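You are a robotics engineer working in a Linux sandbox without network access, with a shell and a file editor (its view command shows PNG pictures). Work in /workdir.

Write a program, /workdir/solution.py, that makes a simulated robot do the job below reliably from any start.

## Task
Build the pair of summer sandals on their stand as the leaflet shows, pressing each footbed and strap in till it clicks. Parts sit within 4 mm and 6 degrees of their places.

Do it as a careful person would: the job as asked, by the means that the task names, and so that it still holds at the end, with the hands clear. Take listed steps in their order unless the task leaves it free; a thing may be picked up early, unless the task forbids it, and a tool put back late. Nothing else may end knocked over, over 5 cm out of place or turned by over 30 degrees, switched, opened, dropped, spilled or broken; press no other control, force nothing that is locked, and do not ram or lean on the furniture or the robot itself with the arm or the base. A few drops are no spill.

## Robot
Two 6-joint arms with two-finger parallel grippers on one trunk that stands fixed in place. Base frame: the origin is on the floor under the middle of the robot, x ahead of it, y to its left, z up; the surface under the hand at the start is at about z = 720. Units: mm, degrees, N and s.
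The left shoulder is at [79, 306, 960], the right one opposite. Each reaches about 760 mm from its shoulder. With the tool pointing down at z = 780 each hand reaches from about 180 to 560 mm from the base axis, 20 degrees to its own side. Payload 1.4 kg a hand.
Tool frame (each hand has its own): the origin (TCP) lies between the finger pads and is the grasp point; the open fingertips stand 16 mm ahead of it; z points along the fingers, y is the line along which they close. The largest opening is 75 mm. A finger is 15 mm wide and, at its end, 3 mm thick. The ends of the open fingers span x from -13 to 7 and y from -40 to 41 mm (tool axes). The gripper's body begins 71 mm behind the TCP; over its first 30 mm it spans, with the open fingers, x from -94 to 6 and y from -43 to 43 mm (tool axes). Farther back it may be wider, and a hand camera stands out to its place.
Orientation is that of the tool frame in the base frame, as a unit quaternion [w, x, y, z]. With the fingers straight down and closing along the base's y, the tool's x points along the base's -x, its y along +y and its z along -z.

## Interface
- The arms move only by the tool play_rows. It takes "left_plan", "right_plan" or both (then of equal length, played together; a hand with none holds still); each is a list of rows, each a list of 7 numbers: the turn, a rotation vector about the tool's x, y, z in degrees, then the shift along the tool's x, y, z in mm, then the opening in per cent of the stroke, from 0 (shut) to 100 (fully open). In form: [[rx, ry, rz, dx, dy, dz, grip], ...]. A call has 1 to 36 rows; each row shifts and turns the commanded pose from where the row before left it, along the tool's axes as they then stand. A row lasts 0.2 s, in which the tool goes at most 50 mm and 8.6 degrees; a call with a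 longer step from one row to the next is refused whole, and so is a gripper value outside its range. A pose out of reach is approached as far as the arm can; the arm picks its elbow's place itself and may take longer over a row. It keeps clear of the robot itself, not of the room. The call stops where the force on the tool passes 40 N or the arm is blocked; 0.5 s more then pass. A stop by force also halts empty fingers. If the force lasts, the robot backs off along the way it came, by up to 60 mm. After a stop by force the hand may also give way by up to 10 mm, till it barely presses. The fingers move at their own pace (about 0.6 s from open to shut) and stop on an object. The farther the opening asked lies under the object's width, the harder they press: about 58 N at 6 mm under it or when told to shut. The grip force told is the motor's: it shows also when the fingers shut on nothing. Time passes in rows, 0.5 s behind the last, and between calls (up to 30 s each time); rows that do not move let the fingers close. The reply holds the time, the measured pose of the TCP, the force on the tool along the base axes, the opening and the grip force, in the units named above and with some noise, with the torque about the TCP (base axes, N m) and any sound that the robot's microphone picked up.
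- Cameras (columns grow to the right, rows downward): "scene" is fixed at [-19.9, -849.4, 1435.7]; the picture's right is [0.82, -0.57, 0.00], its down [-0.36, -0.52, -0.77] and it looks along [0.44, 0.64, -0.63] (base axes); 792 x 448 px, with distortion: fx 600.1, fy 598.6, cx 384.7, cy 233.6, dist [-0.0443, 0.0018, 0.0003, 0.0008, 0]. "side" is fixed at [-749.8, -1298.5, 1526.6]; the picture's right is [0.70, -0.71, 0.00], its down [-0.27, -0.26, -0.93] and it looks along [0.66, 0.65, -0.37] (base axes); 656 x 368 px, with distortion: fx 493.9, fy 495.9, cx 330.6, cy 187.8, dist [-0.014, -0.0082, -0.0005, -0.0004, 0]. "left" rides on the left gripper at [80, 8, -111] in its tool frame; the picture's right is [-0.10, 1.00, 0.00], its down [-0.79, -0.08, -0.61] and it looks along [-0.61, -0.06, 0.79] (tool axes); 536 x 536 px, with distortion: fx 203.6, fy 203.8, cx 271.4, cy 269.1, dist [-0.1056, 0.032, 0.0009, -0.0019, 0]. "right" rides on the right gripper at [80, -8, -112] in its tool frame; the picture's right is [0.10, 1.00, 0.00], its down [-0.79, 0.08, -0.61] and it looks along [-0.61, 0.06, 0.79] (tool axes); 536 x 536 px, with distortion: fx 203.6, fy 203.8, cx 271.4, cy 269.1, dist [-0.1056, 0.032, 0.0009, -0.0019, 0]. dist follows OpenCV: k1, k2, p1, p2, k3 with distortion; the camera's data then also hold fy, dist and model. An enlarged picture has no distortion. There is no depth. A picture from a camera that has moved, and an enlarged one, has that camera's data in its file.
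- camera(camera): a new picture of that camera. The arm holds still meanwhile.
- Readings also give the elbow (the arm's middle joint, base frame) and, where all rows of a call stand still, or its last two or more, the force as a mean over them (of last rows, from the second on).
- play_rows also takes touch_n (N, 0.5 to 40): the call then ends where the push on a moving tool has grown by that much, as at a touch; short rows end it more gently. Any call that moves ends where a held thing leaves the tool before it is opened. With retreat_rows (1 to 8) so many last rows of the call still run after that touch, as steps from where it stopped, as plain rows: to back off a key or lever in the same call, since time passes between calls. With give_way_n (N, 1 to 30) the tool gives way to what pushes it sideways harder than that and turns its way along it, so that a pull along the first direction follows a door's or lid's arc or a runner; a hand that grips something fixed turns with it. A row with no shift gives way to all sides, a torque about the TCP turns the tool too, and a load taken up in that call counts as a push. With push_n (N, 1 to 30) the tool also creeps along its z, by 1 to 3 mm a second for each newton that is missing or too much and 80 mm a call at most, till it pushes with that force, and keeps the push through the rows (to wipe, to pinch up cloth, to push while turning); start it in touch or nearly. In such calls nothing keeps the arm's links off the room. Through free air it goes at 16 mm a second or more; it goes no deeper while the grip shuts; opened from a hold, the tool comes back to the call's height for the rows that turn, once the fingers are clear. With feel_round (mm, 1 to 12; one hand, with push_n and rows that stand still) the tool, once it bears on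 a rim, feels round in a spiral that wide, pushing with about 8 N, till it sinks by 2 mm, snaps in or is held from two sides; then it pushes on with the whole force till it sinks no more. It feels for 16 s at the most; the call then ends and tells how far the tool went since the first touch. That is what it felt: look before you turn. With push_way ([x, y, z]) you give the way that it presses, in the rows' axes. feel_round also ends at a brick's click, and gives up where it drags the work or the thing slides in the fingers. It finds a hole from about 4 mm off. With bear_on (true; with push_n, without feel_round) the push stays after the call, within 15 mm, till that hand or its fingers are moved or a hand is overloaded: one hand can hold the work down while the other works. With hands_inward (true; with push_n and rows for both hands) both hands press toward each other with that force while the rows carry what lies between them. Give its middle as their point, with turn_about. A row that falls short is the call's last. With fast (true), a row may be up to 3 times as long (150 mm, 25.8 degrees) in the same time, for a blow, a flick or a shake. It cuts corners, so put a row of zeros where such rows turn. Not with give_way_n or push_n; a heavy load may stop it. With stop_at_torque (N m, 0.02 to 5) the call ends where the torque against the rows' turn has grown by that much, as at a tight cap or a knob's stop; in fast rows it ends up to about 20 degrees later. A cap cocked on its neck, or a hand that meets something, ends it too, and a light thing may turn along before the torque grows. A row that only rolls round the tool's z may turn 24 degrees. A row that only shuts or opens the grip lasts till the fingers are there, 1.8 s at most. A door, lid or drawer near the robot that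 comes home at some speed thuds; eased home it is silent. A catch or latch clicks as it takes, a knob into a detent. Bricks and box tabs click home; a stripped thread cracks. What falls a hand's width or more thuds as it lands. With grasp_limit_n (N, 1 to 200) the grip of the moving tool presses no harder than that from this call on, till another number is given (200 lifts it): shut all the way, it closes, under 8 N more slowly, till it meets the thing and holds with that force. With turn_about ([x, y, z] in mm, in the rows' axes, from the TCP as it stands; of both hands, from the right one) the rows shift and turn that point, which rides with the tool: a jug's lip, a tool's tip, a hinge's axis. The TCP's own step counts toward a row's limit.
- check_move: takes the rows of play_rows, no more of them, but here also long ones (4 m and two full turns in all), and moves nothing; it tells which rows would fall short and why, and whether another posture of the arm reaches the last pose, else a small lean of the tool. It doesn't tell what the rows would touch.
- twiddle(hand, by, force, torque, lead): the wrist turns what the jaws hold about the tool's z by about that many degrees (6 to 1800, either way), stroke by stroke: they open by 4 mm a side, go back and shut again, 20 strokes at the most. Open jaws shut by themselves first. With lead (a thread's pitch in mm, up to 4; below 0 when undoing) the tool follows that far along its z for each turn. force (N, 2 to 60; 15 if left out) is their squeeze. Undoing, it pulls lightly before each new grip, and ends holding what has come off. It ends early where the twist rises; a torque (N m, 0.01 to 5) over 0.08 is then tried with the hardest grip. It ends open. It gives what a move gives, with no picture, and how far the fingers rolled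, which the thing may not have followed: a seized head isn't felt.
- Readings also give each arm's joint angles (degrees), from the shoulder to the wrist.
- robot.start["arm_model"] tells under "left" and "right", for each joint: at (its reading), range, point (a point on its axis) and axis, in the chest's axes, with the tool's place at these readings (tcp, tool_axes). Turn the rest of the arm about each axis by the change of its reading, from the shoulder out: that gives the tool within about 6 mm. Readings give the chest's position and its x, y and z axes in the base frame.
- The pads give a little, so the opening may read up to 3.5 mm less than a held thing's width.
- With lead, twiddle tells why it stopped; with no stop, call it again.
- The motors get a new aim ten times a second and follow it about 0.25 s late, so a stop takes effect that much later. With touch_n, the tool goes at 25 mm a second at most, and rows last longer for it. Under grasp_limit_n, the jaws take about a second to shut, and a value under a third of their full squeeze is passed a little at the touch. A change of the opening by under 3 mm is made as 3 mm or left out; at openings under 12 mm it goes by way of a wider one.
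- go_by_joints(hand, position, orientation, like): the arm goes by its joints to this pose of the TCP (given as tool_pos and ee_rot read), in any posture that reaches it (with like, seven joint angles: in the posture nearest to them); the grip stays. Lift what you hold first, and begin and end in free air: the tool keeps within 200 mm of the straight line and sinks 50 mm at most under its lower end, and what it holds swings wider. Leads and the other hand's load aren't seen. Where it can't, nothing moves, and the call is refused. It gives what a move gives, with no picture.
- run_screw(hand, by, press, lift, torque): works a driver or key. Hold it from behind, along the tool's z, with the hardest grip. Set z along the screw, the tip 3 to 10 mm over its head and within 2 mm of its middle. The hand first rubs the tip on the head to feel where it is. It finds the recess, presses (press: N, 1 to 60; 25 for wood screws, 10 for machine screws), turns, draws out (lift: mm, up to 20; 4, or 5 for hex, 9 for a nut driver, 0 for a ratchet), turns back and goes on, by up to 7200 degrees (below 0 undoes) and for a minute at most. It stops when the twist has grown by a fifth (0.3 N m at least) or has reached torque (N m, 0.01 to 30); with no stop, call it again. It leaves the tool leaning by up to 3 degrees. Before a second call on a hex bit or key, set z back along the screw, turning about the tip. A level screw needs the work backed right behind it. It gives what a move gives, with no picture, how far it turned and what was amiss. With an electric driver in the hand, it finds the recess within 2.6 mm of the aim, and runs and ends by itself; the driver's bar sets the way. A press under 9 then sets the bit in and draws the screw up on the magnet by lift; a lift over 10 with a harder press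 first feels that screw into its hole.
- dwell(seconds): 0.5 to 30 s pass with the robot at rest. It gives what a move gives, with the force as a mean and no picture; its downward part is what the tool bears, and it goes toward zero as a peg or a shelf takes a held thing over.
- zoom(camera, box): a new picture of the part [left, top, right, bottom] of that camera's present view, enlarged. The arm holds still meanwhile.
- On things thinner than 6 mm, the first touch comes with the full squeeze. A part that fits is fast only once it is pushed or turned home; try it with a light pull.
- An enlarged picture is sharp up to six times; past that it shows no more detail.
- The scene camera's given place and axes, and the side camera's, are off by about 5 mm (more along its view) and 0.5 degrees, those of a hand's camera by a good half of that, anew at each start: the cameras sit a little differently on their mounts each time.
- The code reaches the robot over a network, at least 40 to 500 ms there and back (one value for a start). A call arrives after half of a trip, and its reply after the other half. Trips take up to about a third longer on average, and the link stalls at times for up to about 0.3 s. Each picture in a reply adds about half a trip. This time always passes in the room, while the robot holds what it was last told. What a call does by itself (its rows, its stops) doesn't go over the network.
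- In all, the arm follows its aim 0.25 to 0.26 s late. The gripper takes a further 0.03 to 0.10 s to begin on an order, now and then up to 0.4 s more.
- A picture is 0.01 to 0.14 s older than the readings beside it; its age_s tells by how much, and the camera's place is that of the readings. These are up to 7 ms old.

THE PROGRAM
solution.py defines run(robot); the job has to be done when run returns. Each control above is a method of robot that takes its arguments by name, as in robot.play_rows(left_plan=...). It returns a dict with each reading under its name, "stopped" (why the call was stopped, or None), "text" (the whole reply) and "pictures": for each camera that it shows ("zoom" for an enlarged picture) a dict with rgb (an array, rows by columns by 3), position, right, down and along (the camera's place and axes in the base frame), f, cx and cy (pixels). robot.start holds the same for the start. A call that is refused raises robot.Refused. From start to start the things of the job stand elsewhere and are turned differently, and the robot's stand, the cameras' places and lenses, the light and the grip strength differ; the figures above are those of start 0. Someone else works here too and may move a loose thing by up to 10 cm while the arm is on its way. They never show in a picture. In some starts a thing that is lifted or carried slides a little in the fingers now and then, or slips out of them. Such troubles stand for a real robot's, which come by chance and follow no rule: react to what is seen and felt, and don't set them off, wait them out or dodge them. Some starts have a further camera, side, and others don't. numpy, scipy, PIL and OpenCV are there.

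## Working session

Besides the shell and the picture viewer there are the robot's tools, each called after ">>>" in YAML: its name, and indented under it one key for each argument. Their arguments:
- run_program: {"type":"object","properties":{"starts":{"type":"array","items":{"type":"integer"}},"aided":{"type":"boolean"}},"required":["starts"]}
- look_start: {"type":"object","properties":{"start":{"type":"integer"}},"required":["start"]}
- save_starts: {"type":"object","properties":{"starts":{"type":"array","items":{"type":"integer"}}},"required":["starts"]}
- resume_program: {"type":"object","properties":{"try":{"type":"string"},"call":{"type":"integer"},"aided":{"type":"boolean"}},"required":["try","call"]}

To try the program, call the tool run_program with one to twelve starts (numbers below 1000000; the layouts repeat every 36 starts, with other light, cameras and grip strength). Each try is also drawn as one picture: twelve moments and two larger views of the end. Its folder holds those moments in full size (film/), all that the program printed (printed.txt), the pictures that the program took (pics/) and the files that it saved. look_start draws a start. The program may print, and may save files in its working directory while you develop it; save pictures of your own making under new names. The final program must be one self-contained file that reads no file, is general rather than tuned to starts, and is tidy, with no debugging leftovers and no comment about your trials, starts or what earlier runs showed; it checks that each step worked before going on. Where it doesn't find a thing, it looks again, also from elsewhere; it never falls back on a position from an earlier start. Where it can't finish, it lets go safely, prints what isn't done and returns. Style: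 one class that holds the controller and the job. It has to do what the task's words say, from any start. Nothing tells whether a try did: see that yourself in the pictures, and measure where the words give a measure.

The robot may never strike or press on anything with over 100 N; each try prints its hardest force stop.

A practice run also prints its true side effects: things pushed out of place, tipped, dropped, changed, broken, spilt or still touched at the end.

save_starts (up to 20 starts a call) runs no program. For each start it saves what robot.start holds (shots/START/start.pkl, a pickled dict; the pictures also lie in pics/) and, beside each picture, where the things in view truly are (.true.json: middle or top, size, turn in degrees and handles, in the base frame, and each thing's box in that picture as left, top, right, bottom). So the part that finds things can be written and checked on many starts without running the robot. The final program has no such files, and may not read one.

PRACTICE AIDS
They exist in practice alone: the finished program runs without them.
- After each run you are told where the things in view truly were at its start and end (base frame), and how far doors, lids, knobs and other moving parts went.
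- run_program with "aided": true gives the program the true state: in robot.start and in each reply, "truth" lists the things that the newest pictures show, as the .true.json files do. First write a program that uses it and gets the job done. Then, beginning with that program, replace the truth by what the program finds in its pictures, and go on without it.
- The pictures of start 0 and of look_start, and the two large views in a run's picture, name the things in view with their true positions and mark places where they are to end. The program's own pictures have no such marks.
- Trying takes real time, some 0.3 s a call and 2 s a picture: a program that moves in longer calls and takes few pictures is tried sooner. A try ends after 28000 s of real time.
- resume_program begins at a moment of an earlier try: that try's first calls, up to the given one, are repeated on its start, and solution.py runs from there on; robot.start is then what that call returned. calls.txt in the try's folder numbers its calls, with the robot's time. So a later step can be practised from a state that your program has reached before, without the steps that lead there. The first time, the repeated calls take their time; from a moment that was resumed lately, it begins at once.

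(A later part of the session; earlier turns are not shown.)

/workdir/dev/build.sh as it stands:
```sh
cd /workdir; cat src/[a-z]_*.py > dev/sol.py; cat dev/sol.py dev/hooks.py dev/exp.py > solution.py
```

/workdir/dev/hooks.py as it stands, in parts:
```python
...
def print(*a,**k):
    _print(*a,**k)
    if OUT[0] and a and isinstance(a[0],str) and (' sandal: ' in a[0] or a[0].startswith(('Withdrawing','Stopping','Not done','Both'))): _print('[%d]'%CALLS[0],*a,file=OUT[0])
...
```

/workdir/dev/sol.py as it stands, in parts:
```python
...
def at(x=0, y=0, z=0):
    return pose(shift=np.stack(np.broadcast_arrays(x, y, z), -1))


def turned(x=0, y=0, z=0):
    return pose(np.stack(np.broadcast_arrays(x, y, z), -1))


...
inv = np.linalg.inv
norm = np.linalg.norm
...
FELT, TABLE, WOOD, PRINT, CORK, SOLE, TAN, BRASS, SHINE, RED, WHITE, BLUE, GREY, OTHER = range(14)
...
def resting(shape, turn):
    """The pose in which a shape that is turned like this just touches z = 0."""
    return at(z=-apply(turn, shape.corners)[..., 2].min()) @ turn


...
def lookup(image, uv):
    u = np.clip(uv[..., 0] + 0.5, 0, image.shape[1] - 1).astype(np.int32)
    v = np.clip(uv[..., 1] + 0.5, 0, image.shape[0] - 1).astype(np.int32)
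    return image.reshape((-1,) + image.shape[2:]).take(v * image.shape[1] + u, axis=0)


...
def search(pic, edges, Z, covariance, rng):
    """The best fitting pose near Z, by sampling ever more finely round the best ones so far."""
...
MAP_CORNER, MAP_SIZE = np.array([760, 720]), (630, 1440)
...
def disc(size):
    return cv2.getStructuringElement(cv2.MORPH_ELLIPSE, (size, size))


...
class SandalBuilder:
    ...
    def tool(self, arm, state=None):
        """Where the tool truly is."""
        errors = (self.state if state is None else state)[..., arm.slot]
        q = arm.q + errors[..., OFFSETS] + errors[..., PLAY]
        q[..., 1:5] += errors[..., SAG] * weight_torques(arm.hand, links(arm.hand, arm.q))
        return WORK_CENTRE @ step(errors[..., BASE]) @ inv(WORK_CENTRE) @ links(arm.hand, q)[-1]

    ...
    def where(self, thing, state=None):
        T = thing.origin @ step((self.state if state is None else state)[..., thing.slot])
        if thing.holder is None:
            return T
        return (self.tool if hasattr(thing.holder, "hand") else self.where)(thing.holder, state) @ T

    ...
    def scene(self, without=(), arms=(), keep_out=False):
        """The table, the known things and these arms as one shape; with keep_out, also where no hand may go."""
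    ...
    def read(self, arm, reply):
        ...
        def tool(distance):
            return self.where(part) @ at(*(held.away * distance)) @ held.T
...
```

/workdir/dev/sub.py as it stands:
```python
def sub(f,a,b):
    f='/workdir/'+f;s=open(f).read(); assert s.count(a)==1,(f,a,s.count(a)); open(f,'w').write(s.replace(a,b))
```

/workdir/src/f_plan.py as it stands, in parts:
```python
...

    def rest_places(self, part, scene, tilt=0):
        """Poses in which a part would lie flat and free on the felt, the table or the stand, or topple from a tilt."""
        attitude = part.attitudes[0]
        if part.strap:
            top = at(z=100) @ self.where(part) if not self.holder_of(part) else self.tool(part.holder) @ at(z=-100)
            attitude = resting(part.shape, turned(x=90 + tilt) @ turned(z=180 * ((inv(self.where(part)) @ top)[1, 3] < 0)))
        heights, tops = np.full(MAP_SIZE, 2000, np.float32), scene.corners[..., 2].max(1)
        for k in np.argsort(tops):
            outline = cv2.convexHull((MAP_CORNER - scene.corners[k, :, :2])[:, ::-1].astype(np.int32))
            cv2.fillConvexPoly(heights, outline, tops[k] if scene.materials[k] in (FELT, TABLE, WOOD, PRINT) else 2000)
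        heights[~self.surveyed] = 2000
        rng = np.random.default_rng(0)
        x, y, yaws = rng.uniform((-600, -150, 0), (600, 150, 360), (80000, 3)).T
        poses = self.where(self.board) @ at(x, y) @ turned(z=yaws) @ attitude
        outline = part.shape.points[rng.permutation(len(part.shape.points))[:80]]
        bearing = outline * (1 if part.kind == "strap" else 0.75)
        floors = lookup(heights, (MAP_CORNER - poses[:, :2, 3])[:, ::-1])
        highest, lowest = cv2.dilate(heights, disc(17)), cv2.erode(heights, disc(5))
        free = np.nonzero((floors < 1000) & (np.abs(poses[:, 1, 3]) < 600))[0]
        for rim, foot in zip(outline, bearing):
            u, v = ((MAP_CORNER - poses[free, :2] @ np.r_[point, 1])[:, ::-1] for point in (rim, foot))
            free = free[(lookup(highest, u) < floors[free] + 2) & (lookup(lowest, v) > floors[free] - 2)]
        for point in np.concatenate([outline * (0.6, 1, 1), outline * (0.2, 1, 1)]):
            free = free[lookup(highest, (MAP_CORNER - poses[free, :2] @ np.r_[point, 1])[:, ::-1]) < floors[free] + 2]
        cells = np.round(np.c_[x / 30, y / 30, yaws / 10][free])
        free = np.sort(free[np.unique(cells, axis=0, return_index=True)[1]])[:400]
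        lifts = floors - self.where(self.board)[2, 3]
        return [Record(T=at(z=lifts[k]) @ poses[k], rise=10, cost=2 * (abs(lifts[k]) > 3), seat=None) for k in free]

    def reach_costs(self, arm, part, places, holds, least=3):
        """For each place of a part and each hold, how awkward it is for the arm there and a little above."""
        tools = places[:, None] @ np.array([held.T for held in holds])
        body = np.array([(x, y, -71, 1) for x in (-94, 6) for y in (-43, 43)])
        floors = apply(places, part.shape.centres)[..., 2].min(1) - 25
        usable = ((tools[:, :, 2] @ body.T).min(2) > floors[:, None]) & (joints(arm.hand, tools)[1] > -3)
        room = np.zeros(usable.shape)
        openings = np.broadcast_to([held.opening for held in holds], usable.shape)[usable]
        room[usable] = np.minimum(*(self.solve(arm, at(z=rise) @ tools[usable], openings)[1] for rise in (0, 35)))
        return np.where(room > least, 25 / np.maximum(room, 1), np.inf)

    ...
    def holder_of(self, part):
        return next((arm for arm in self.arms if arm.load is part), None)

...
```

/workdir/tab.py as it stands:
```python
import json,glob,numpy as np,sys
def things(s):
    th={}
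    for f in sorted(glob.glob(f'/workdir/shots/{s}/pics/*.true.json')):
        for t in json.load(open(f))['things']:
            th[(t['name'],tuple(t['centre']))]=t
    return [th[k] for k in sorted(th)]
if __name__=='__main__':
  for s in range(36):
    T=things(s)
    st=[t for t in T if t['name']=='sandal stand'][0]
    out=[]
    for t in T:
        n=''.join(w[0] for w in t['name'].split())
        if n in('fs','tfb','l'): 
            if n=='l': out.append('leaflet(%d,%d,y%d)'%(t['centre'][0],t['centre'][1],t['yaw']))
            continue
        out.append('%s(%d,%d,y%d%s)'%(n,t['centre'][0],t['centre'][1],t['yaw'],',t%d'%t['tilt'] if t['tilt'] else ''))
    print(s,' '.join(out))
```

```bash
cd /workdir; cat dev/p2.py dev/p5.py dev/p7.py dev/off.py; ls shots/22/pics; python3 tab.py 2>/dev/null | sed -n 1,3p
```

```text
from off import *
import tab
def shorts(s,n):
    t=[t for t in tab.things(n) if 'shorts' in t['name']]
    if not t: return
    c=np.array(t[0]['centre'][:2]);g=np.mgrid[-115:116:4,-115:116:4].reshape(2,-1).T
    s.clutter=[heap_shape(c+(-5,0)+g[((np.abs(g)/(122,108))**2.6).sum(1)<1])]
if __name__=='__main__':
 for n in map(int,sys.argv[1:]):
  s=builder(n);shorts(s,n);out=[];t0=time.time()
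  for seats in s.steps:
    while (op:=[o for o in seats if not o.done]):
        if any(p.origin is None for p in s.things if p.name==op[0].name): out.append('?');break
        p,o=s.choose(op);tag=p.name[0]+p.kind[0]+':'
        for k in range(4):
            m=s.plan(p,o)
            if m is None: tag+='NONE';break
            tag+='%s%.0f'%(m.arm.hand[0],m.cost-MOVE_COST)
            if m.goal.seat: break
            tag+='>(%d,%d,%d)'%tuple(m.goal.T[:3,3]);p.origin=m.goal.T
        p.origin=s.where(o.parent)@o.T;p.seat=o;o.done=True;out.append(tag)
  print(n,' '.join(out),'%.0fs'%(time.time()-t0),flush=True)
from p2 import *
def upto(n):
  s=builder(n);shorts(s,n)
  for seats in s.steps:
    while (op:=[o for o in seats if not o.done]):
        p,o=s.choose(op)
        for k in range(4):
            m=s.plan(p,o)
            if m is None: return s,p,o
            if m.goal.seat: break
            p.origin=m.goal.T
        p.origin=s.where(o.parent)@o.T;p.seat=o;o.done=True
if __name__=='__main__':
 for n in map(int,sys.argv[1:]):
    s,p,o=upto(n);T=s.where(p);sc=s.scene([p],keep_out=True)
    print(n,p.name,o.side,'at',numbers(T),'stand',numbers(s.where(s.stand)))
    for arm in s.arms:
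        c=s.reach_costs(arm,p,T[None],p.holds)[0];ok=np.nonzero(np.isfinite(c))[0]
        tk=[h for h in ok if s.can_take(arm,p,T,p.holds[h],sc)]
        G=s.ways_in(p,o);c=s.reach_costs(arm,p,np.array([g.T for g in G]),p.holds)
        pr=[(g,h) for g,h in zip(*np.nonzero(np.isfinite(c)))]
        pk=[(g,h) for g,h in pr if s.can_leave(arm,G[g].T,p.holds[h],sc)]
        print('  ',arm.hand,'take reach',len(ok),'free',len(tk),'| put reach',len(pr),'free',len(pk),sorted({int(h) for g,h in pk})[:20])
        if not tk:
          for h in ok[:5]:
            H=p.holds[h];tools=T@at(*np.outer(H.away,(0,12,25,HOVER)))@H.T
            print('     ',h,(T@H.T)[:3,2].round(2),'room',s.solve(arm,tools)[1],[round(s.room_for(arm,t,H.opening,sc),1) for t in tools],round(s.room_for(arm,tools[0],H.opening,placed(p.shape,T)),1))
from p5 import *
s,p,o=upto(22);sc=s.scene([p],keep_out=True);R=s.rest_places(p,sc);print(len(R))
M=np.full((630,1440,3),255,np.uint8)
for k in np.argsort(sc.corners[...,2].max(1)):
    z=sc.corners[k,:,2].max();cv2.fillConvexPoly(M,cv2.convexHull((MAP_CORNER-sc.corners[k,:,:2])[:,::-1].astype(np.int32)),[int(np.clip(255-(z-720)*4,40,255))]*3)
for r in R:
    a,b=(MAP_CORNER-apply(r.T,[(0,-117,0),(0,117,0)])[:,:2])[:,::-1].astype(int);cv2.line(M,tuple(a),tuple(b),(0,0,255),1)
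cv2.imwrite('/tmp/a.png',M)
import sys,pickle,time,numpy as np
sys.path.insert(0,'/workdir');import tab
exec(open('/workdir/dev/sol.py').read())
h=open('/workdir/dev/hooks_old.py').read();exec(h[h.index('def truth_poses'):h.index('def run(')])
np.set_printoptions(precision=1,suppress=True,linewidth=170)
def builder(n,alt=0):
    s=SandalBuilder(Record(start=pickle.load(open('/workdir/shots/%d/start.pkl'%n,'rb')),Refused=KeyError))
    from_truth(s,[t for t in tab.things(n)])
    for t in s.things:
        if len(getattr(t,'alts',[]))>1: t.origin=t.alts[alt]
    s.surveyed=np.abs(MAP_PLACES[...,1]-s.board.origin[1,3]+80)<540
    return s
000_left.json
000_left.png
000_left.true.json
000_right.json
000_right.png
000_right.true.json
000_scene.json
000_scene.png
000_scene.true.json
000_side.json
000_side.png
000_side.true.json
0 bis(300,-351,y-91) bis(307,158,y-91) lcp(476,112,y-91) lf(469,-436,y-91) rts(489,319,y-1) rts(507,-540,y-1,t114) rcp(470,-309,y-91) rf(478,238,y-91) ss(443,-98,y-91) wms(298,-478,y-91) wms(369,314,y-6,t90)
1 bis(322,195,y-89) bis(331,-315,y-89) lcp(492,154,y-89) lf(603,-527,y-4,t4) rts(436,-528,y104,t86) rts(538,365,y15,t90) rcp(500,-267,y-89) rf(490,280,y-89) ss(466,-57,y-89) wms(306,-484,y-73,t95) wms(307,320,y-131,t89)
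2 bis(259,171,y-90) bis(261,-339,y-90) lcp(429,127,y-90) lf(431,-421,y-90) rts(366,-504,y-155,t90) rts(438,334,y0) rcp(430,-294,y-90) rf(428,253,y-90) ss(400,-84,y-90) wms(258,298,y-90) wms(513,-606,y23,t90)
```

```bash
cd /workdir; python3 dev/lg.py 022s22 | grep -E "TAKE|PUT|sandal" | head -30
```

```text
[130 t=318] TAKE right right platform at [484. -320.7 729.3] w 53.4 toolz [0. 0. -10.] cost 2.0 q [-2. 49. 88. 40. 91. 2.] r:rp.81/234 s0.6(1) s1.2(1) s1.0(1) r:rp.65/62 r:rp.65/61
[141 t=346] PUT right right platform REST [365.7 -148.1 743.2] opening 53.4 toolz [0. -0. -10.] cost 2 q [28. 34. 113. 30. 91. -86.] r:rp.70/54 s1.0(2)
[153 t=368] TAKE right right platform at [364.7 -147.9 746.5] w 53.4 toolz [0. -2. -10.] cost 2.3 q [20. 35. 108. 37. 103. 86.] r:rp.90/193 s1.0(1) s0.8(1) s1.8(1) r:rp.82/167
[164 t=392] PUT right right platform right opening 54.3 toolz [2. -0. -10.] cost 0 q [34. 55. 72. 39. 99. 39.] r:rp.80/163!8 r:ST.99/53 l:rp.53/216 l:rp.43/218!9 l:ST.69/89 l:ST.71/87 r:ST.99/53 l:ST.68/88 l:ST.81/77 r:rp.78/165 l:rp.53/222 l:rp.40/218!7 s1.0(3) r:ST.99/57 l:ST.69/95 l:ST.83/80 r:rp.83/169 l:rp.61/227 l:rp.45/218!5 s1.1(3) r:ST.99/58 l:ST.91/77 r:rp.83/173 l:rp.68/222 l:rp.48/192!4 in:True [-0.2 -0.2 -0. 0.3 -0.2 0.1] s2.4(1) r:rp.83/170 l:rp.74/210 in:True [0. 0.2 0. 0.4 -0.2 -0.9]
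[198 t=442] TAKE right left platform at [485.8 105.1 728.9] w 53.4 toolz [5. 0. -9.] cost 3.3 q [51. 67. 53. 37. 111. 46.] r:lp.73/214 s1.8(3) s1.2(3) s3.5(2) r:lp.73/122
[215 t=476] PUT right left platform REST [481.3 -333.8 728.9] opening 54.3 toolz [4. 2. -9.] cost 0 q [-11. 32. 121. 2. 73. -36.] r:lp.73/120!4 s0.4(3) s3.0(4) s1.8(1) r:lp.75/209
[233 t=513] TAKE right left platform at [482.4 -334.4 729. ] w 53.4 toolz [0. -0. -10.] cost 2.0 q [-2. 48. 90. 39. 91. -31.] r:lp.78/227 s1.2(1) s2.8(3) s1.6(1) r:lp.72/76
[245 t=533] PUT right left platform REST [325.1 -387.4 729. ] opening 53.7 toolz [-0. -0. -10.] cost 0 q [-16. 26. 133. 19. 92. -103.]
left sandal: the right arm didn't get there: None
[248 t=547] PUT right left platform REST [325.1 -387.4 729. ] opening 53.7 toolz [-0. -0. -10.] cost 0 q [-16. 26. 133. 19. 92. -103.]
left sandal: the right arm didn't get there: stopped in row 24 (right hand): the force on the tool passed its limit at 42 N (the readings are from after the stop); the commanded pose is now the measured one
[250 t=555] PUT right left platform REST [325.1 -387.4 729. ] opening 53.7 toolz [-0. -0. -10.] cost 0 q [-16. 26. 133. 19. 92. -103.]
left sandal: the right arm didn't get there: stopped in row 7 (right hand): the force on the tool passed its limit at 46 N (the readings are from after the stop); the commanded pose is now the measured one
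[252 t=558] PUT right left platform REST [428.1 -307.1 728.9] opening 53.7 toolz [-0. 0. -10.] cost 0 q [1. 40. 106. 31. 90. 13.] r:lp.67/82!3 r:lp.66/85!4 s0.9(4) s2.0(4) s0.4(1) r:lp.82/234
[271 t=592] TAKE right left platform at [428.9 -306.7 728.8] w 53.4 toolz [1. -0. -10.] cost 2.1 q [2. 34. 115. 21. 93. 13.] r:lp.82/230 s0.7(2) s1.8(1) r:lp.63/116 r:lp.64/116
[281 t=608] PUT right left platform REST [427.8 -307.2 728.9] opening 53.7 toolz [1. -0. -10.] cost 0 q [2. 34. 115. 21. 92. 13.] r:lp.63/114 r:lp.61/114 s0.4(4) r:lp.81/213
[294 t=628] TAKE right left platform at [428.7 -306.8 728.7] w 54.8 toolz [0. -0. -10.] cost 3.0 q [2. 38. 109. 30. 91. 13.] r:lp.82/223 s0.5(1) s0.9(1) s1.5(1) r:lp.76/93
[304 t=643] PUT right left platform REST [427.6 -307.3 728.9] opening 54.9 toolz [0. -0. -10.] cost 0 q [2. 38. 110. 30. 91. 13.] r:lp.76/95 s0.8(1) r:lp.81/219
[314 t=658] TAKE right left platform at [427.6 -307. 728.8] w 53.4 toolz [0. -0. -10.] cost 4.0 q [1. 40. 107. 31. 91. 12.] r:lp.83/196 s0.7(2) s1.0(1)
left sandal: the left platform slipped out of the fingers
[336 t=695] TAKE right left platform at [422.1 -307.1 729.1] w 53.4 toolz [0. 0. -10.] cost 4.0 q [1. 39. 109. 30. 91. 12.] r:lp.82/204 s0.9(1) s0.6(1) s1.9(1) r:lp.70/78
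[346 t=715] PUT right left platform REST [324.1 -387.8 729. ] opening 53.4 toolz [0. -0. -10.] cost 0 q [-17. 25. 134. 18. 91. -103.]
left sandal: the right arm didn't get there: None
[349 t=729] PUT right left platform REST [324.1 -387.8 729. ] opening 53.7 toolz [0. -0. -10.] cost 0 q [-17. 25. 134. 18. 91. -103.]
left sandal: the right arm didn't get there: stopped in row 25 (right hand): the force on the tool passed its limit at 44 N (the readings are from after the stop); the commanded pose is now the measured one
[351 t=737] PUT right left platform REST [324.1 -387.8 729. ] opening 53.7 toolz [0. -0. -10.] cost 0 q [-17. 25. 134. 18. 91. -103.] r:lp.69/57!8 r:lp.67/58!8
[361 t=753] TAKE right left platform at [329.9 -384.7 748.4] w 53.4 toolz [0. -2. -10.] cost 2.1 q [-28. 20. 133. 18. 98. 69.] r:lp.78/184!5 s1.4(1) s0.8(2) r:lp.73/155
[372 t=779] PUT right left platform left opening 54.9 toolz [1. -0. -10.] cost 0 q [18. 48. 87. 37. 93. 17.] r:lp.79/162!5 r:ST.90/32 l:lp.55/175 l:lp.58/171!3 l:ST.86/50 r:ST.87/32 l:ST.84/50 r:lp.77/162 l:lp.57/173 l:lp.57/174 s2.9(4) r:ST.82/31 l:ST.81/41 r:lp.80/171 l:lp.55/188 l:lp.58/190 s2.8(4) s1.7(1) r:ST.98/24 l:ST.84/31 r:lp.79/170 l:lp.61/187 l:lp.64/186 in:True [-0. 0. -0.1 -0.7 -1.1 -0.6] s3.3(1) s1.4(1) r:lp.86/184 l:lp.65/205 l:lp.65/204 in:True [-0.1 0.3 -0.1 -0.7 -1.4 -0.3]
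[411 t=840] TAKE left right footbed at [483.8 227.5 731.4] w 44.5 toolz [-0. -0. -10.] cost 2.0 q [8. 54. 79. 47. 88. 8.] l:rf.92/98 s0.7(1) s2.1(1) l:rf.79/64
[422 t=873] PUT left right footbed REST [472. 175.3 729.5] opening 44.1 toolz [0. -0. -10.] cost 0 q [17. 49. 89. 41. 87. -89.] l:rf.84/70 s1.0(2) s2.7B5(4) l:rf.95/100
```

View /workdir/shots/22/pics/000_scene.png

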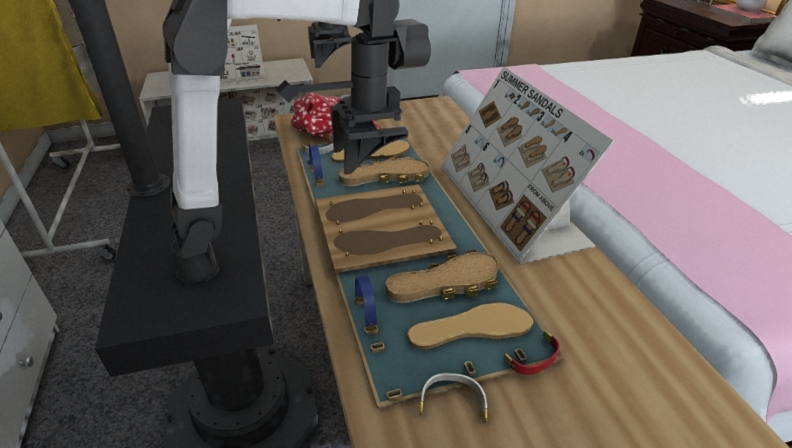

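```bash
cd /workdir/dev; OMP_NUM_THREADS=1 python3 p7.py; python3 -c "
import sys;sys.path.insert(0,'..');import tab,os
os.chdir('..')
for t in tab.things(22): print(t['name'],t['centre'],t.get('size'),t.get('turn'))"
```

```text
131
blue instep strap [322.0, 153.0, 773.0] [79.0, 20.0, 88.0] None
blue instep strap [328.0, -357.0, 773.0] [79.0, 20.0, 88.0] None
floral shorts [409.0, 469.0, 754.0] None None
left cork platform [493.0, 110.0, 741.0] [111.0, 235.0, 24.0] None
left footbed [498.0, -437.0, 735.0] [80.0, 227.0, 12.0] None
red toe strap [501.0, 318.0, 755.0] [96.0, 20.0, 52.0] None
red toe strap [578.0, -526.0, 739.0] [96.0, 20.0, 52.0] None
right cork platform [497.0, -310.0, 741.0] [111.0, 235.0, 24.0] None
right footbed [491.0, 237.0, 735.0] [80.0, 227.0, 12.0] None
sandal stand [428.0, -101.0, 740.0] [262.0, 262.0, 23.0] None
teal felt board [460.0, -100.0, 728.0] [880.0, 330.0, 17.0] None
white middle strap [365.0, 313.0, 739.0] [100.0, 20.0, 68.0] None
white middle strap [416.0, -562.0, 736.0] [100.0, 20.0, 68.0] None
```

View /tmp/a.png

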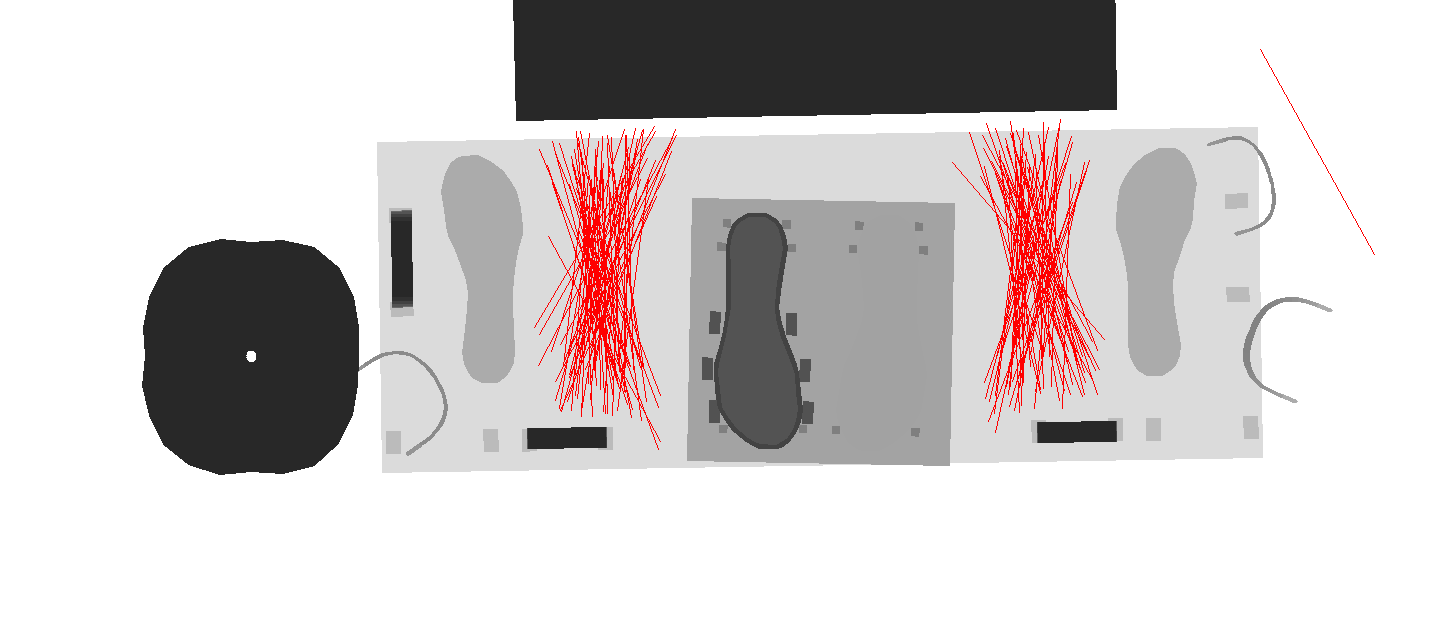

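```bash
cd /workdir/dev; cat > /tmp/e.py <<'EOF'
from sub import sub
import re
s=open('/workdir/src/f_plan.py').read()
a=s.index('    def rest_places');b=s.index('    def reach_costs')
new='''    def height_maps(self, scene, firm):
        """From above: the greatest height near each place, and the least height of firm materials there."""
        heights, floors = np.zeros((2, *MAP_SIZE), np.float32)
        tops = scene.corners[..., 2].max(1)
        for k in np.argsort(tops):
            outline = cv2.convexHull((MAP_CORNER - scene.corners[k, :, :2])[:, ::-1].astype(np.int32))
            cv2.fillConvexPoly(heights, outline, tops[k])
            cv2.fillConvexPoly(floors, outline, tops[k] * (scene.materials[k] in firm))
        heights[~self.surveyed] = np.inf
        return cv2.dilate(heights, disc(17)), cv2.erode(floors, disc(5))

    def rest_places(self, part, scene, tilt=0):
        """Poses in which a part would lie flat and free, or topple from a tilt. A sole needs a floor under its middle."""
        attitude = part.attitudes[0]
        if part.strap:
            top = self.tool(part.holder) @ at(z=-100) if self.holder_of(part) else at(z=100) @ self.where(part)
            attitude = resting(part.shape, turned(x=90 + tilt) @ turned(z=180 * ((inv(self.where(part)) @ top)[1, 3] < 0)))
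        highest, lowest = self.height_maps(scene, (FELT, TABLE, WOOD, PRINT, part.material))
        rng = np.random.default_rng(0)
        x, y, yaws = rng.uniform((-600, -150, 0), (600, 150, 360), (80000, 3)).T
        poses = self.where(self.board) @ at(x, y) @ turned(z=yaws) @ attitude
        outline = part.shape.points[rng.permutation(len(part.shape.points))[:80]]
        floors = lookup(lowest, (MAP_CORNER - poses[:, :2, 3])[:, ::-1])
        free = np.nonzero((floors > 0) & (np.abs(poses[:, 1, 3]) < 600))[0]

        def under(heights, point):
            return lookup(heights, (MAP_CORNER - poses[free, :2] @ np.r_[point, 1])[:, ::-1]) - floors[free]
        for point in np.concatenate([outline * (narrowed, 1, 1) for narrowed in (1, 0.6, 0.2)]):
            free = free[under(highest, point) < 4.5]
        for point in outline * (1 if part.strap else (0.75, 0.28, 1)):
            free = free[under(lowest, point) > -4.5]
        cells = np.round(np.c_[x / 30, y / 30, yaws / 10][free])
        free = np.sort(free[np.unique(cells, axis=0, return_index=True)[1]])[:500]
        overhangs = np.mean([under(lowest, point) < -4.5 for point in outline], 0)
        lifts = floors[free] - self.where(self.board)[2, 3]
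        return [Record(T=at(z=lift) @ T, rise=10, cost=abs(lift) / 6 + 12 * overhang, seat=None)
                for T, lift, overhang in zip(poses[free], lifts, overhangs)]

'''
open('/workdir/src/f_plan.py','w').write(s[:a]+new+s[b:])
EOF
PYTHONPATH=. python3 /tmp/e.py; sh build.sh; OMP_NUM_THREADS=1 python3 p2.py 22 & OMP_NUM_THREADS=1 python3 p2.py 28 30; wait
```

```text
28 lp:l17>(392,-48,743)r1 rp:r1 rf:l3 lf:r1 rs:l23>(461,179,738)l7 rs:r8 ws:r8 ws:l8 bs:l2 bs:r2 10s
22 rp:r18>(421,-99,743)r2 lp:l28>(387,-31,763)r1 rf:l16>(475,183,729)l2 lf:r15>(401,-397,729)r1 rs:r31>(492,-454,738)r16 rs:l2 ws:r13 ws:l12 bs:r3 bs:r2 21s
30 lp:l17>(392,1,743)r1 rp:r1 lf:r2 rf:l2 rs:l29>(388,330,738)l8 rs:r8 ws:r20>(425,-263,738)r5 ws:l8 bs:r2 bs:l2 11s
```

```bash
cd /workdir/dev; cat > /tmp/e.py <<'EOF'
from sub import sub
sub('src/f_plan.py','''        lifts = floors[free] - self.where(self.board)[2, 3]
''','''        lifts = floors[free] + np.max([under(highest, point) for point in outline], 0) - self.where(self.board)[2, 3]
''')
EOF
PYTHONPATH=. python3 /tmp/e.py; cd ..; python3 - <<'EOF'
import re,glob,numpy as np,collections
ov=collections.defaultdict(list);cf=collections.defaultdict(list)
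for f in sorted(glob.glob('runs/022_*/log.txt')):
    L=open(f).read().split('\n');inconf=None;last=None;qs=[]
    for i,l in enumerate(L):
        m=re.search(r'CONFIRM (.*)',l)
        if m: inconf=m.group(1);qs=[];off=None;continue
        m=re.search(r'fit (\w+):(.*?) q=([\d.]+) n=(\d+)',l)
        if m and inconf and m.group(2)==inconf:
            if qs and qs[-1][2]==l.split(']')[0]: qs[-1]=max(qs[-1],(float(m.group(3)),int(m.group(4)),l.split(']')[0]))
            else: qs.append((float(m.group(3)),int(m.group(4)),l.split(']')[0]))
        m=re.search(r'off truth \[(.*)\]',l)
        if m and inconf: off=np.linalg.norm([float(x) for x in m.group(1).split()])
        m=re.search(r'sure (\w+)',l)
        if m and inconf:
            cf[inconf.split()[-1] if 'strap' not in inconf else inconf].append((m.group(1)[0],off,[q[0] for q in qs],f[5:17]));inconf=None
for k,v in cf.items():
    good=[x for x in v if x[0]=='T' and x[1] is not None and x[1]<12]
    print(k,len(good),'min of best',np.sort([max(x[2]) for x in good])[:5],'min of 2nd',np.sort([sorted(x[2])[-2] for x in good])[:5])
    for x in v:
        if x not in good: print('    ',x[0],None if x[1] is None else round(x[1]),x[2],x[3])
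EOF
```

```text
stand 8 min of best [0.92 0.95 0.96 0.97 0.97] min of 2nd [0.9  0.91 0.92 0.93 0.93]
platform 15 min of best [0.65 0.69 0.71 0.71 0.71] min of 2nd [0.62 0.63 0.63 0.66 0.66]
     T 12 [0.75, 0.79] 022_start12/
     T 14 [0.8, 0.84] 022_start22/
     T 16 [0.8, 0.77] 022_start22/
footbed 10 min of best [0.89 0.91 0.93 0.93 0.95] min of 2nd [0.86 0.86 0.87 0.87 0.87]
     T 13 [0.84, 0.86] 022_start0/l
     T 17 [0.9, 0.89] 022_start0/l
     T 13 [0.94, 0.96] 022_start12/
     T 17 [0.93, 0.95] 022_start22/
     T 13 [0.95, 0.94] 022_start25/
     T 15 [0.94, 0.95] 022_start30/
     T 13 [0.95, 0.87] 022_start9/l
     F None [0.03, 0.02] 022_start9/l
red strap 10 min of best [0.79 0.8  0.83 0.85 0.87] min of 2nd [0.67 0.72 0.79 0.79 0.79]
     T 13 [0.76, 0.77] 022_start0/l
     T 21 [0.57, 0.61] 022_start0/l
     F None [0.42, 0.25] 022_start12/
     F 35 [0.43, 0.14, 0.16] 022_start12/
     T 17 [0.83, 0.79] 022_start12/
     F None [0.26, 0.14] 022_start2/l
     T 17 [0.86, 0.88] 022_start22/
     T 14 [0.9, 0.87] 022_start25/
     F None [0.36, 0.12] 022_start25/
     F 553 [0.55, 0.27, 0.21] 022_start25/
     F None [0.35, 0.27] 022_start25/
     F 570 [0.58, 0.0, 0.57] 022_start25/
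     F None [0.31, 0.29] 022_start25/
     F 558 [0.52, 0.3, 0.25] 022_start25/
     F 714 [0.29, 0.5, 0.4] 022_start25/
     F 530 [0.44, 0.44, 0.47] 022_start25/
     F None [0.28, 0.27] 022_start25/
     F 708 [0.49, 0.15, 0.11] 022_start25/
     F 548 [0.41, 0.44, 0.28] 022_start25/
     F None [0.35, 0.36] 022_start25/
     F None [0.41, 0.41] 022_start25/
     F None [0.26, 0.25] 022_start25/
     F None [0.22, 0.25] 022_start25/
     F None [0.23, 0.27] 022_start25/
     F None [0.36, 0.3] 022_start25/
     F None [0.35, 0.37] 022_start25/
     F None [0.28, 0.27] 022_start25/
     F 560 [0.48, 0.38, 0.39] 022_start25/
     F None [0.11, 0.37] 022_start25/
     F None [0.25, 0.28] 022_start25/
     F 554 [0.49, 0.36, 0.33] 022_start25/
     F None [0.33, 0.32] 022_start25/
     F None [0.13, 0.17] 022_start25/
     F None [0.27, 0.3] 022_start25/
     F None [0.24, 0.37] 022_start25/
     F 710 [0.56, 0.3, 0.45] 022_start25/
     F None [0.33, 0.26] 022_start25/
     F 544 [0.46, 0.34, 0.33] 022_start25/
     F None [0.41, 0.38] 022_start25/
     F None [0.48, 0.36] 022_start25/
     F 522 [0.42, 0.34, 0.27] 022_start25/
     F 562 [0.45, 0.33, 0.32] 022_start25/
     F None [0.48, 0.37] 022_start25/
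     F None [0.47, 0.49] 022_start25/
     F None [0.31, 0.23] 022_start25/
     F 531 [0.43, 0.44, 0.49] 022_start25/
     F None [0.29, 0.31] 022_start25/
     F 568 [0.28, 0.41, 0.29] 022_start25/
     F 608 [0.46, 0.33, 0.2] 022_start25/
     F None [0.35, 0.34] 022_start25/
     F 712 [0.64, 0.45, 0.0] 022_start25/
     F None [0.35, 0.26] 022_start25/
     F None [0.35, 0.33] 022_start25/
     F None [0.25, 0.31] 022_start25/
     F None [0.41, 0.27] 022_start25/
     F 599 [0.3, 0.48, 0.18] 022_start25/
     F 531 [0.57, 0.31, 0.32] 022_start25/
     F None [0.24, 0.28] 022_start25/
     F None [0.25, 0.26] 022_start25/
     F 544 [0.42, 0.37, 0.31] 022_start25/
     F 541 [0.51, 0.45, 0.65] 022_start25/
     F None [0.39, 0.3] 022_start25/
     F None [0.25, 0.34] 022_start25/
     F 566 [0.52, 0.6, 0.34] 022_start25/
     F 560 [0.38, 0.53, 0.26] 022_start25/
     F 714 [0.63, 0.88] 022_start25/
     F None [0.14, 0.12] 022_start25/
     F None [0.35, 0.29] 022_start25/
     F None [0.41, 0.31] 022_start25/
     T 562 [0.41, 0.42] 022_start25/
     F None [0.33, 0.0] 022_start25/
     F 560 [0.51, 0.46, 0.31] 022_start25/
     F None [0.34, 0.31] 022_start25/
     F None [0.35, 0.23] 022_start25/
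     F 696 [0.48, 0.38, 0.0] 022_start25/
     F 544 [0.42, 0.28, 0.31] 022_start25/
     F None [0.33, 0.37] 022_start25/
     F None [0.36, 0.36] 022_start25/
     F None [0.41, 0.4] 022_start25/
     F 558 [0.45, 0.31, 0.33] 022_start25/
     F 561 [0.5, 0.0, 0.24] 022_start25/
     F None [0.23, 0.36] 022_start25/
     F None [0.34, 0.31] 022_start25/
     F None [0.33, 0.17] 022_start25/
     F None [0.36, 0.34] 022_start25/
     F 551 [0.46, 0.2, 0.3] 022_start25/
     F None [0.32, 0.35] 022_start25/
     F None [0.38, 0.44] 022_start25/
     F 556 [0.49, 0.4, 0.34] 022_start25/
     T 552 [0.45, 0.46, 0.54] 022_start25/
     F None [0.25, 0.19] 022_start25/
     F None [0.35, 0.37] 022_start25/
     F 548 [0.44, 0.4, 0.37] 022_start25/
     F 508 [0.47, 0.45, 0.36] 022_start25/
     F None [0.38, 0.32] 022_start25/
     F None [0.24, 0.23] 022_start25/
     F None [0.25, 0.24] 022_start25/
     F 620 [0.44, 0.29, 0.49] 022_start25/
     F 699 [0.45, 0.51, 0.06] 022_start25/
     F 545 [0.42, 0.46, 0.36] 022_start25/
     F None [0.38, 0.43] 022_start25/
     F 554 [0.54, 0.29, 0.24] 022_start25/
     F None [0.26, 0.26] 022_start25/
     F None [0.36, 0.37] 022_start25/
     F 541 [0.64, 0.5, 0.21] 022_start25/
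     F None [0.26, 0.28] 022_start25/
     F None [0.24, 0.2] 022_start25/
     F None [0.31, 0.37] 022_start25/
     F None [0.29, 0.25] 022_start25/
     F None [0.41, 0.39] 022_start25/
     F 689 [0.59, 0.06, 0.79] 022_start25/
     F None [0.27, 0.3] 022_start25/
     F 513 [0.44, 0.43, 0.42] 022_start25/
     F None [0.24, 0.25] 022_start25/
     F None [0.3, 0.46] 022_start25/
     F 505 [0.46, 0.25, 0.32] 022_start25/
     F None [0.25, 0.28] 022_start25/
     F None [0.31, 0.36] 022_start25/
     F 564 [0.44, 0.32, 0.29] 022_start25/
     F None [0.3, 0.29] 022_start25/
     F None [0.38, 0.36] 022_start25/
     F None [0.38, 0.44] 022_start25/
     F None [0.38, 0.25] 022_start25/
     F 701 [0.63, 0.0, 0.0] 022_start25/
     F None [0.35, 0.46] 022_start25/
     F None [0.38, 0.31] 022_start25/
     F 712 [0.0, 0.51, 0.34] 022_start25/
     F None [0.4, 0.36] 022_start25/
     F None [0.37, 0.34] 022_start25/
     F 676 [0.46, 0.32, 0.21] 022_start25/
     F None [0.39, 0.39] 022_start25/
     F None [0.24, 0.27] 022_start25/
     F 704 [0.8, 0.5, 0.31] 022_start25/
     F None [0.19, 0.31] 022_start25/
     F 525 [0.42, 0.44, 0.08] 022_start25/
     F None [0.35, 0.45] 022_start25/
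     F 534 [0.43, 0.42, 0.39] 022_start25/
     F None [0.5, 0.34] 022_start25/
     F 570 [0.5, 0.46, 0.23] 022_start25/
     F 620 [0.29, 0.42, 0.41] 022_start25/
     F None [0.29, 0.36] 022_start25/
     F 564 [0.42, 0.43, 0.42] 022_start25/
     F None [0.38, 0.37] 022_start25/
     F None [0.43, 0.31] 022_start25/
     F None [0.35, 0.28] 022_start25/
     F None [0.41, 0.37] 022_start25/
     F None [0.42, 0.44] 022_start25/
     F None [0.32, 0.39] 022_start25/
     F 515 [0.44, 0.42, 0.38] 022_start25/
     F None [0.28, 0.28] 022_start25/
     F None [0.44, 0.27] 022_start25/
     F None [0.4, 0.34] 022_start25/
     F None [0.29, 0.31] 022_start25/
     F 564 [0.46, 0.46] 022_start25/
     F 693 [0.85, 0.6] 022_start25/
     F 538 [0.46, 0.47, 0.44] 022_start25/
     F None [0.27, 0.12] 022_start25/
     F 711 [0.74, 0.37, 0.42] 022_start25/
     F 575 [0.43, 0.32, 0.26] 022_start25/
     F None [0.41, 0.41] 022_start25/
     F 559 [0.37, 0.48, 0.52] 022_start25/
     F 566 [0.47, 0.44] 022_start25/
     F None [0.37, 0.38] 022_start25/
     F 712 [0.63, 0.33, 0.26] 022_start25/
     F None [0.4, 0.26] 022_start25/
     F 512 [0.44, 0.4, 0.23] 022_start25/
     F 542 [0.34, 0.45, 0.38] 022_start25/
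     F None [0.36, 0.26] 022_start25/
     F 713 [0.48, 0.31, 0.3] 022_start25/
     F 514 [0.47, 0.19, 0.26] 022_start25/
     F 560 [0.4, 0.52, 0.22] 022_start25/
     F 700 [0.37, 0.56, 0.68] 022_start25/
     F None [0.36, 0.28] 022_start25/
     F None [0.2, 0.19] 022_start25/
     F None [0.32, 0.37] 022_start25/
     F None [0.34, 0.29] 022_start25/
     F None [0.21, 0.16] 022_start30/
     T 15 [0.82, 0.85] 022_start30/
     F None [0.41, 0.4] 022_start5/l
     F None [0.4, 0.32] 022_start9/l
white strap 11 min of best [0.78 0.78 0.8  0.8  0.82] min of 2nd [0.67 0.71 0.76 0.78 0.78]
     F None [0.29, 0.23] 022_start0/l
     T 13 [0.83, 0.87] 022_start0/l
     T 14 [0.75, 0.71] 022_start12/
     F 464 [0.41, 0.35, 0.38] 022_start2/l
     T 18 [0.77, 0.84] 022_start22/
     T 16 [0.86, 0.86] 022_start25/
     F None [0.27, 0.35] 022_start30/
     T 14 [0.76, 0.8] 022_start30/
     F None [0.32, 0.25] 022_start5/l
     F 222 [0.42, 0.08, 0.1] 022_start9/l
blue strap 14 min of best [0.75 0.8  0.8  0.82 0.83] min of 2nd [0.68 0.73 0.75 0.75 0.76]
     T 16 [0.8, 0.9] 022_start22/
     F None [0.44, 0.45] 022_start22/
     T 16 [0.82, 0.87] 022_start22/
     T 13 [0.86, 0.84] 022_start30/
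```

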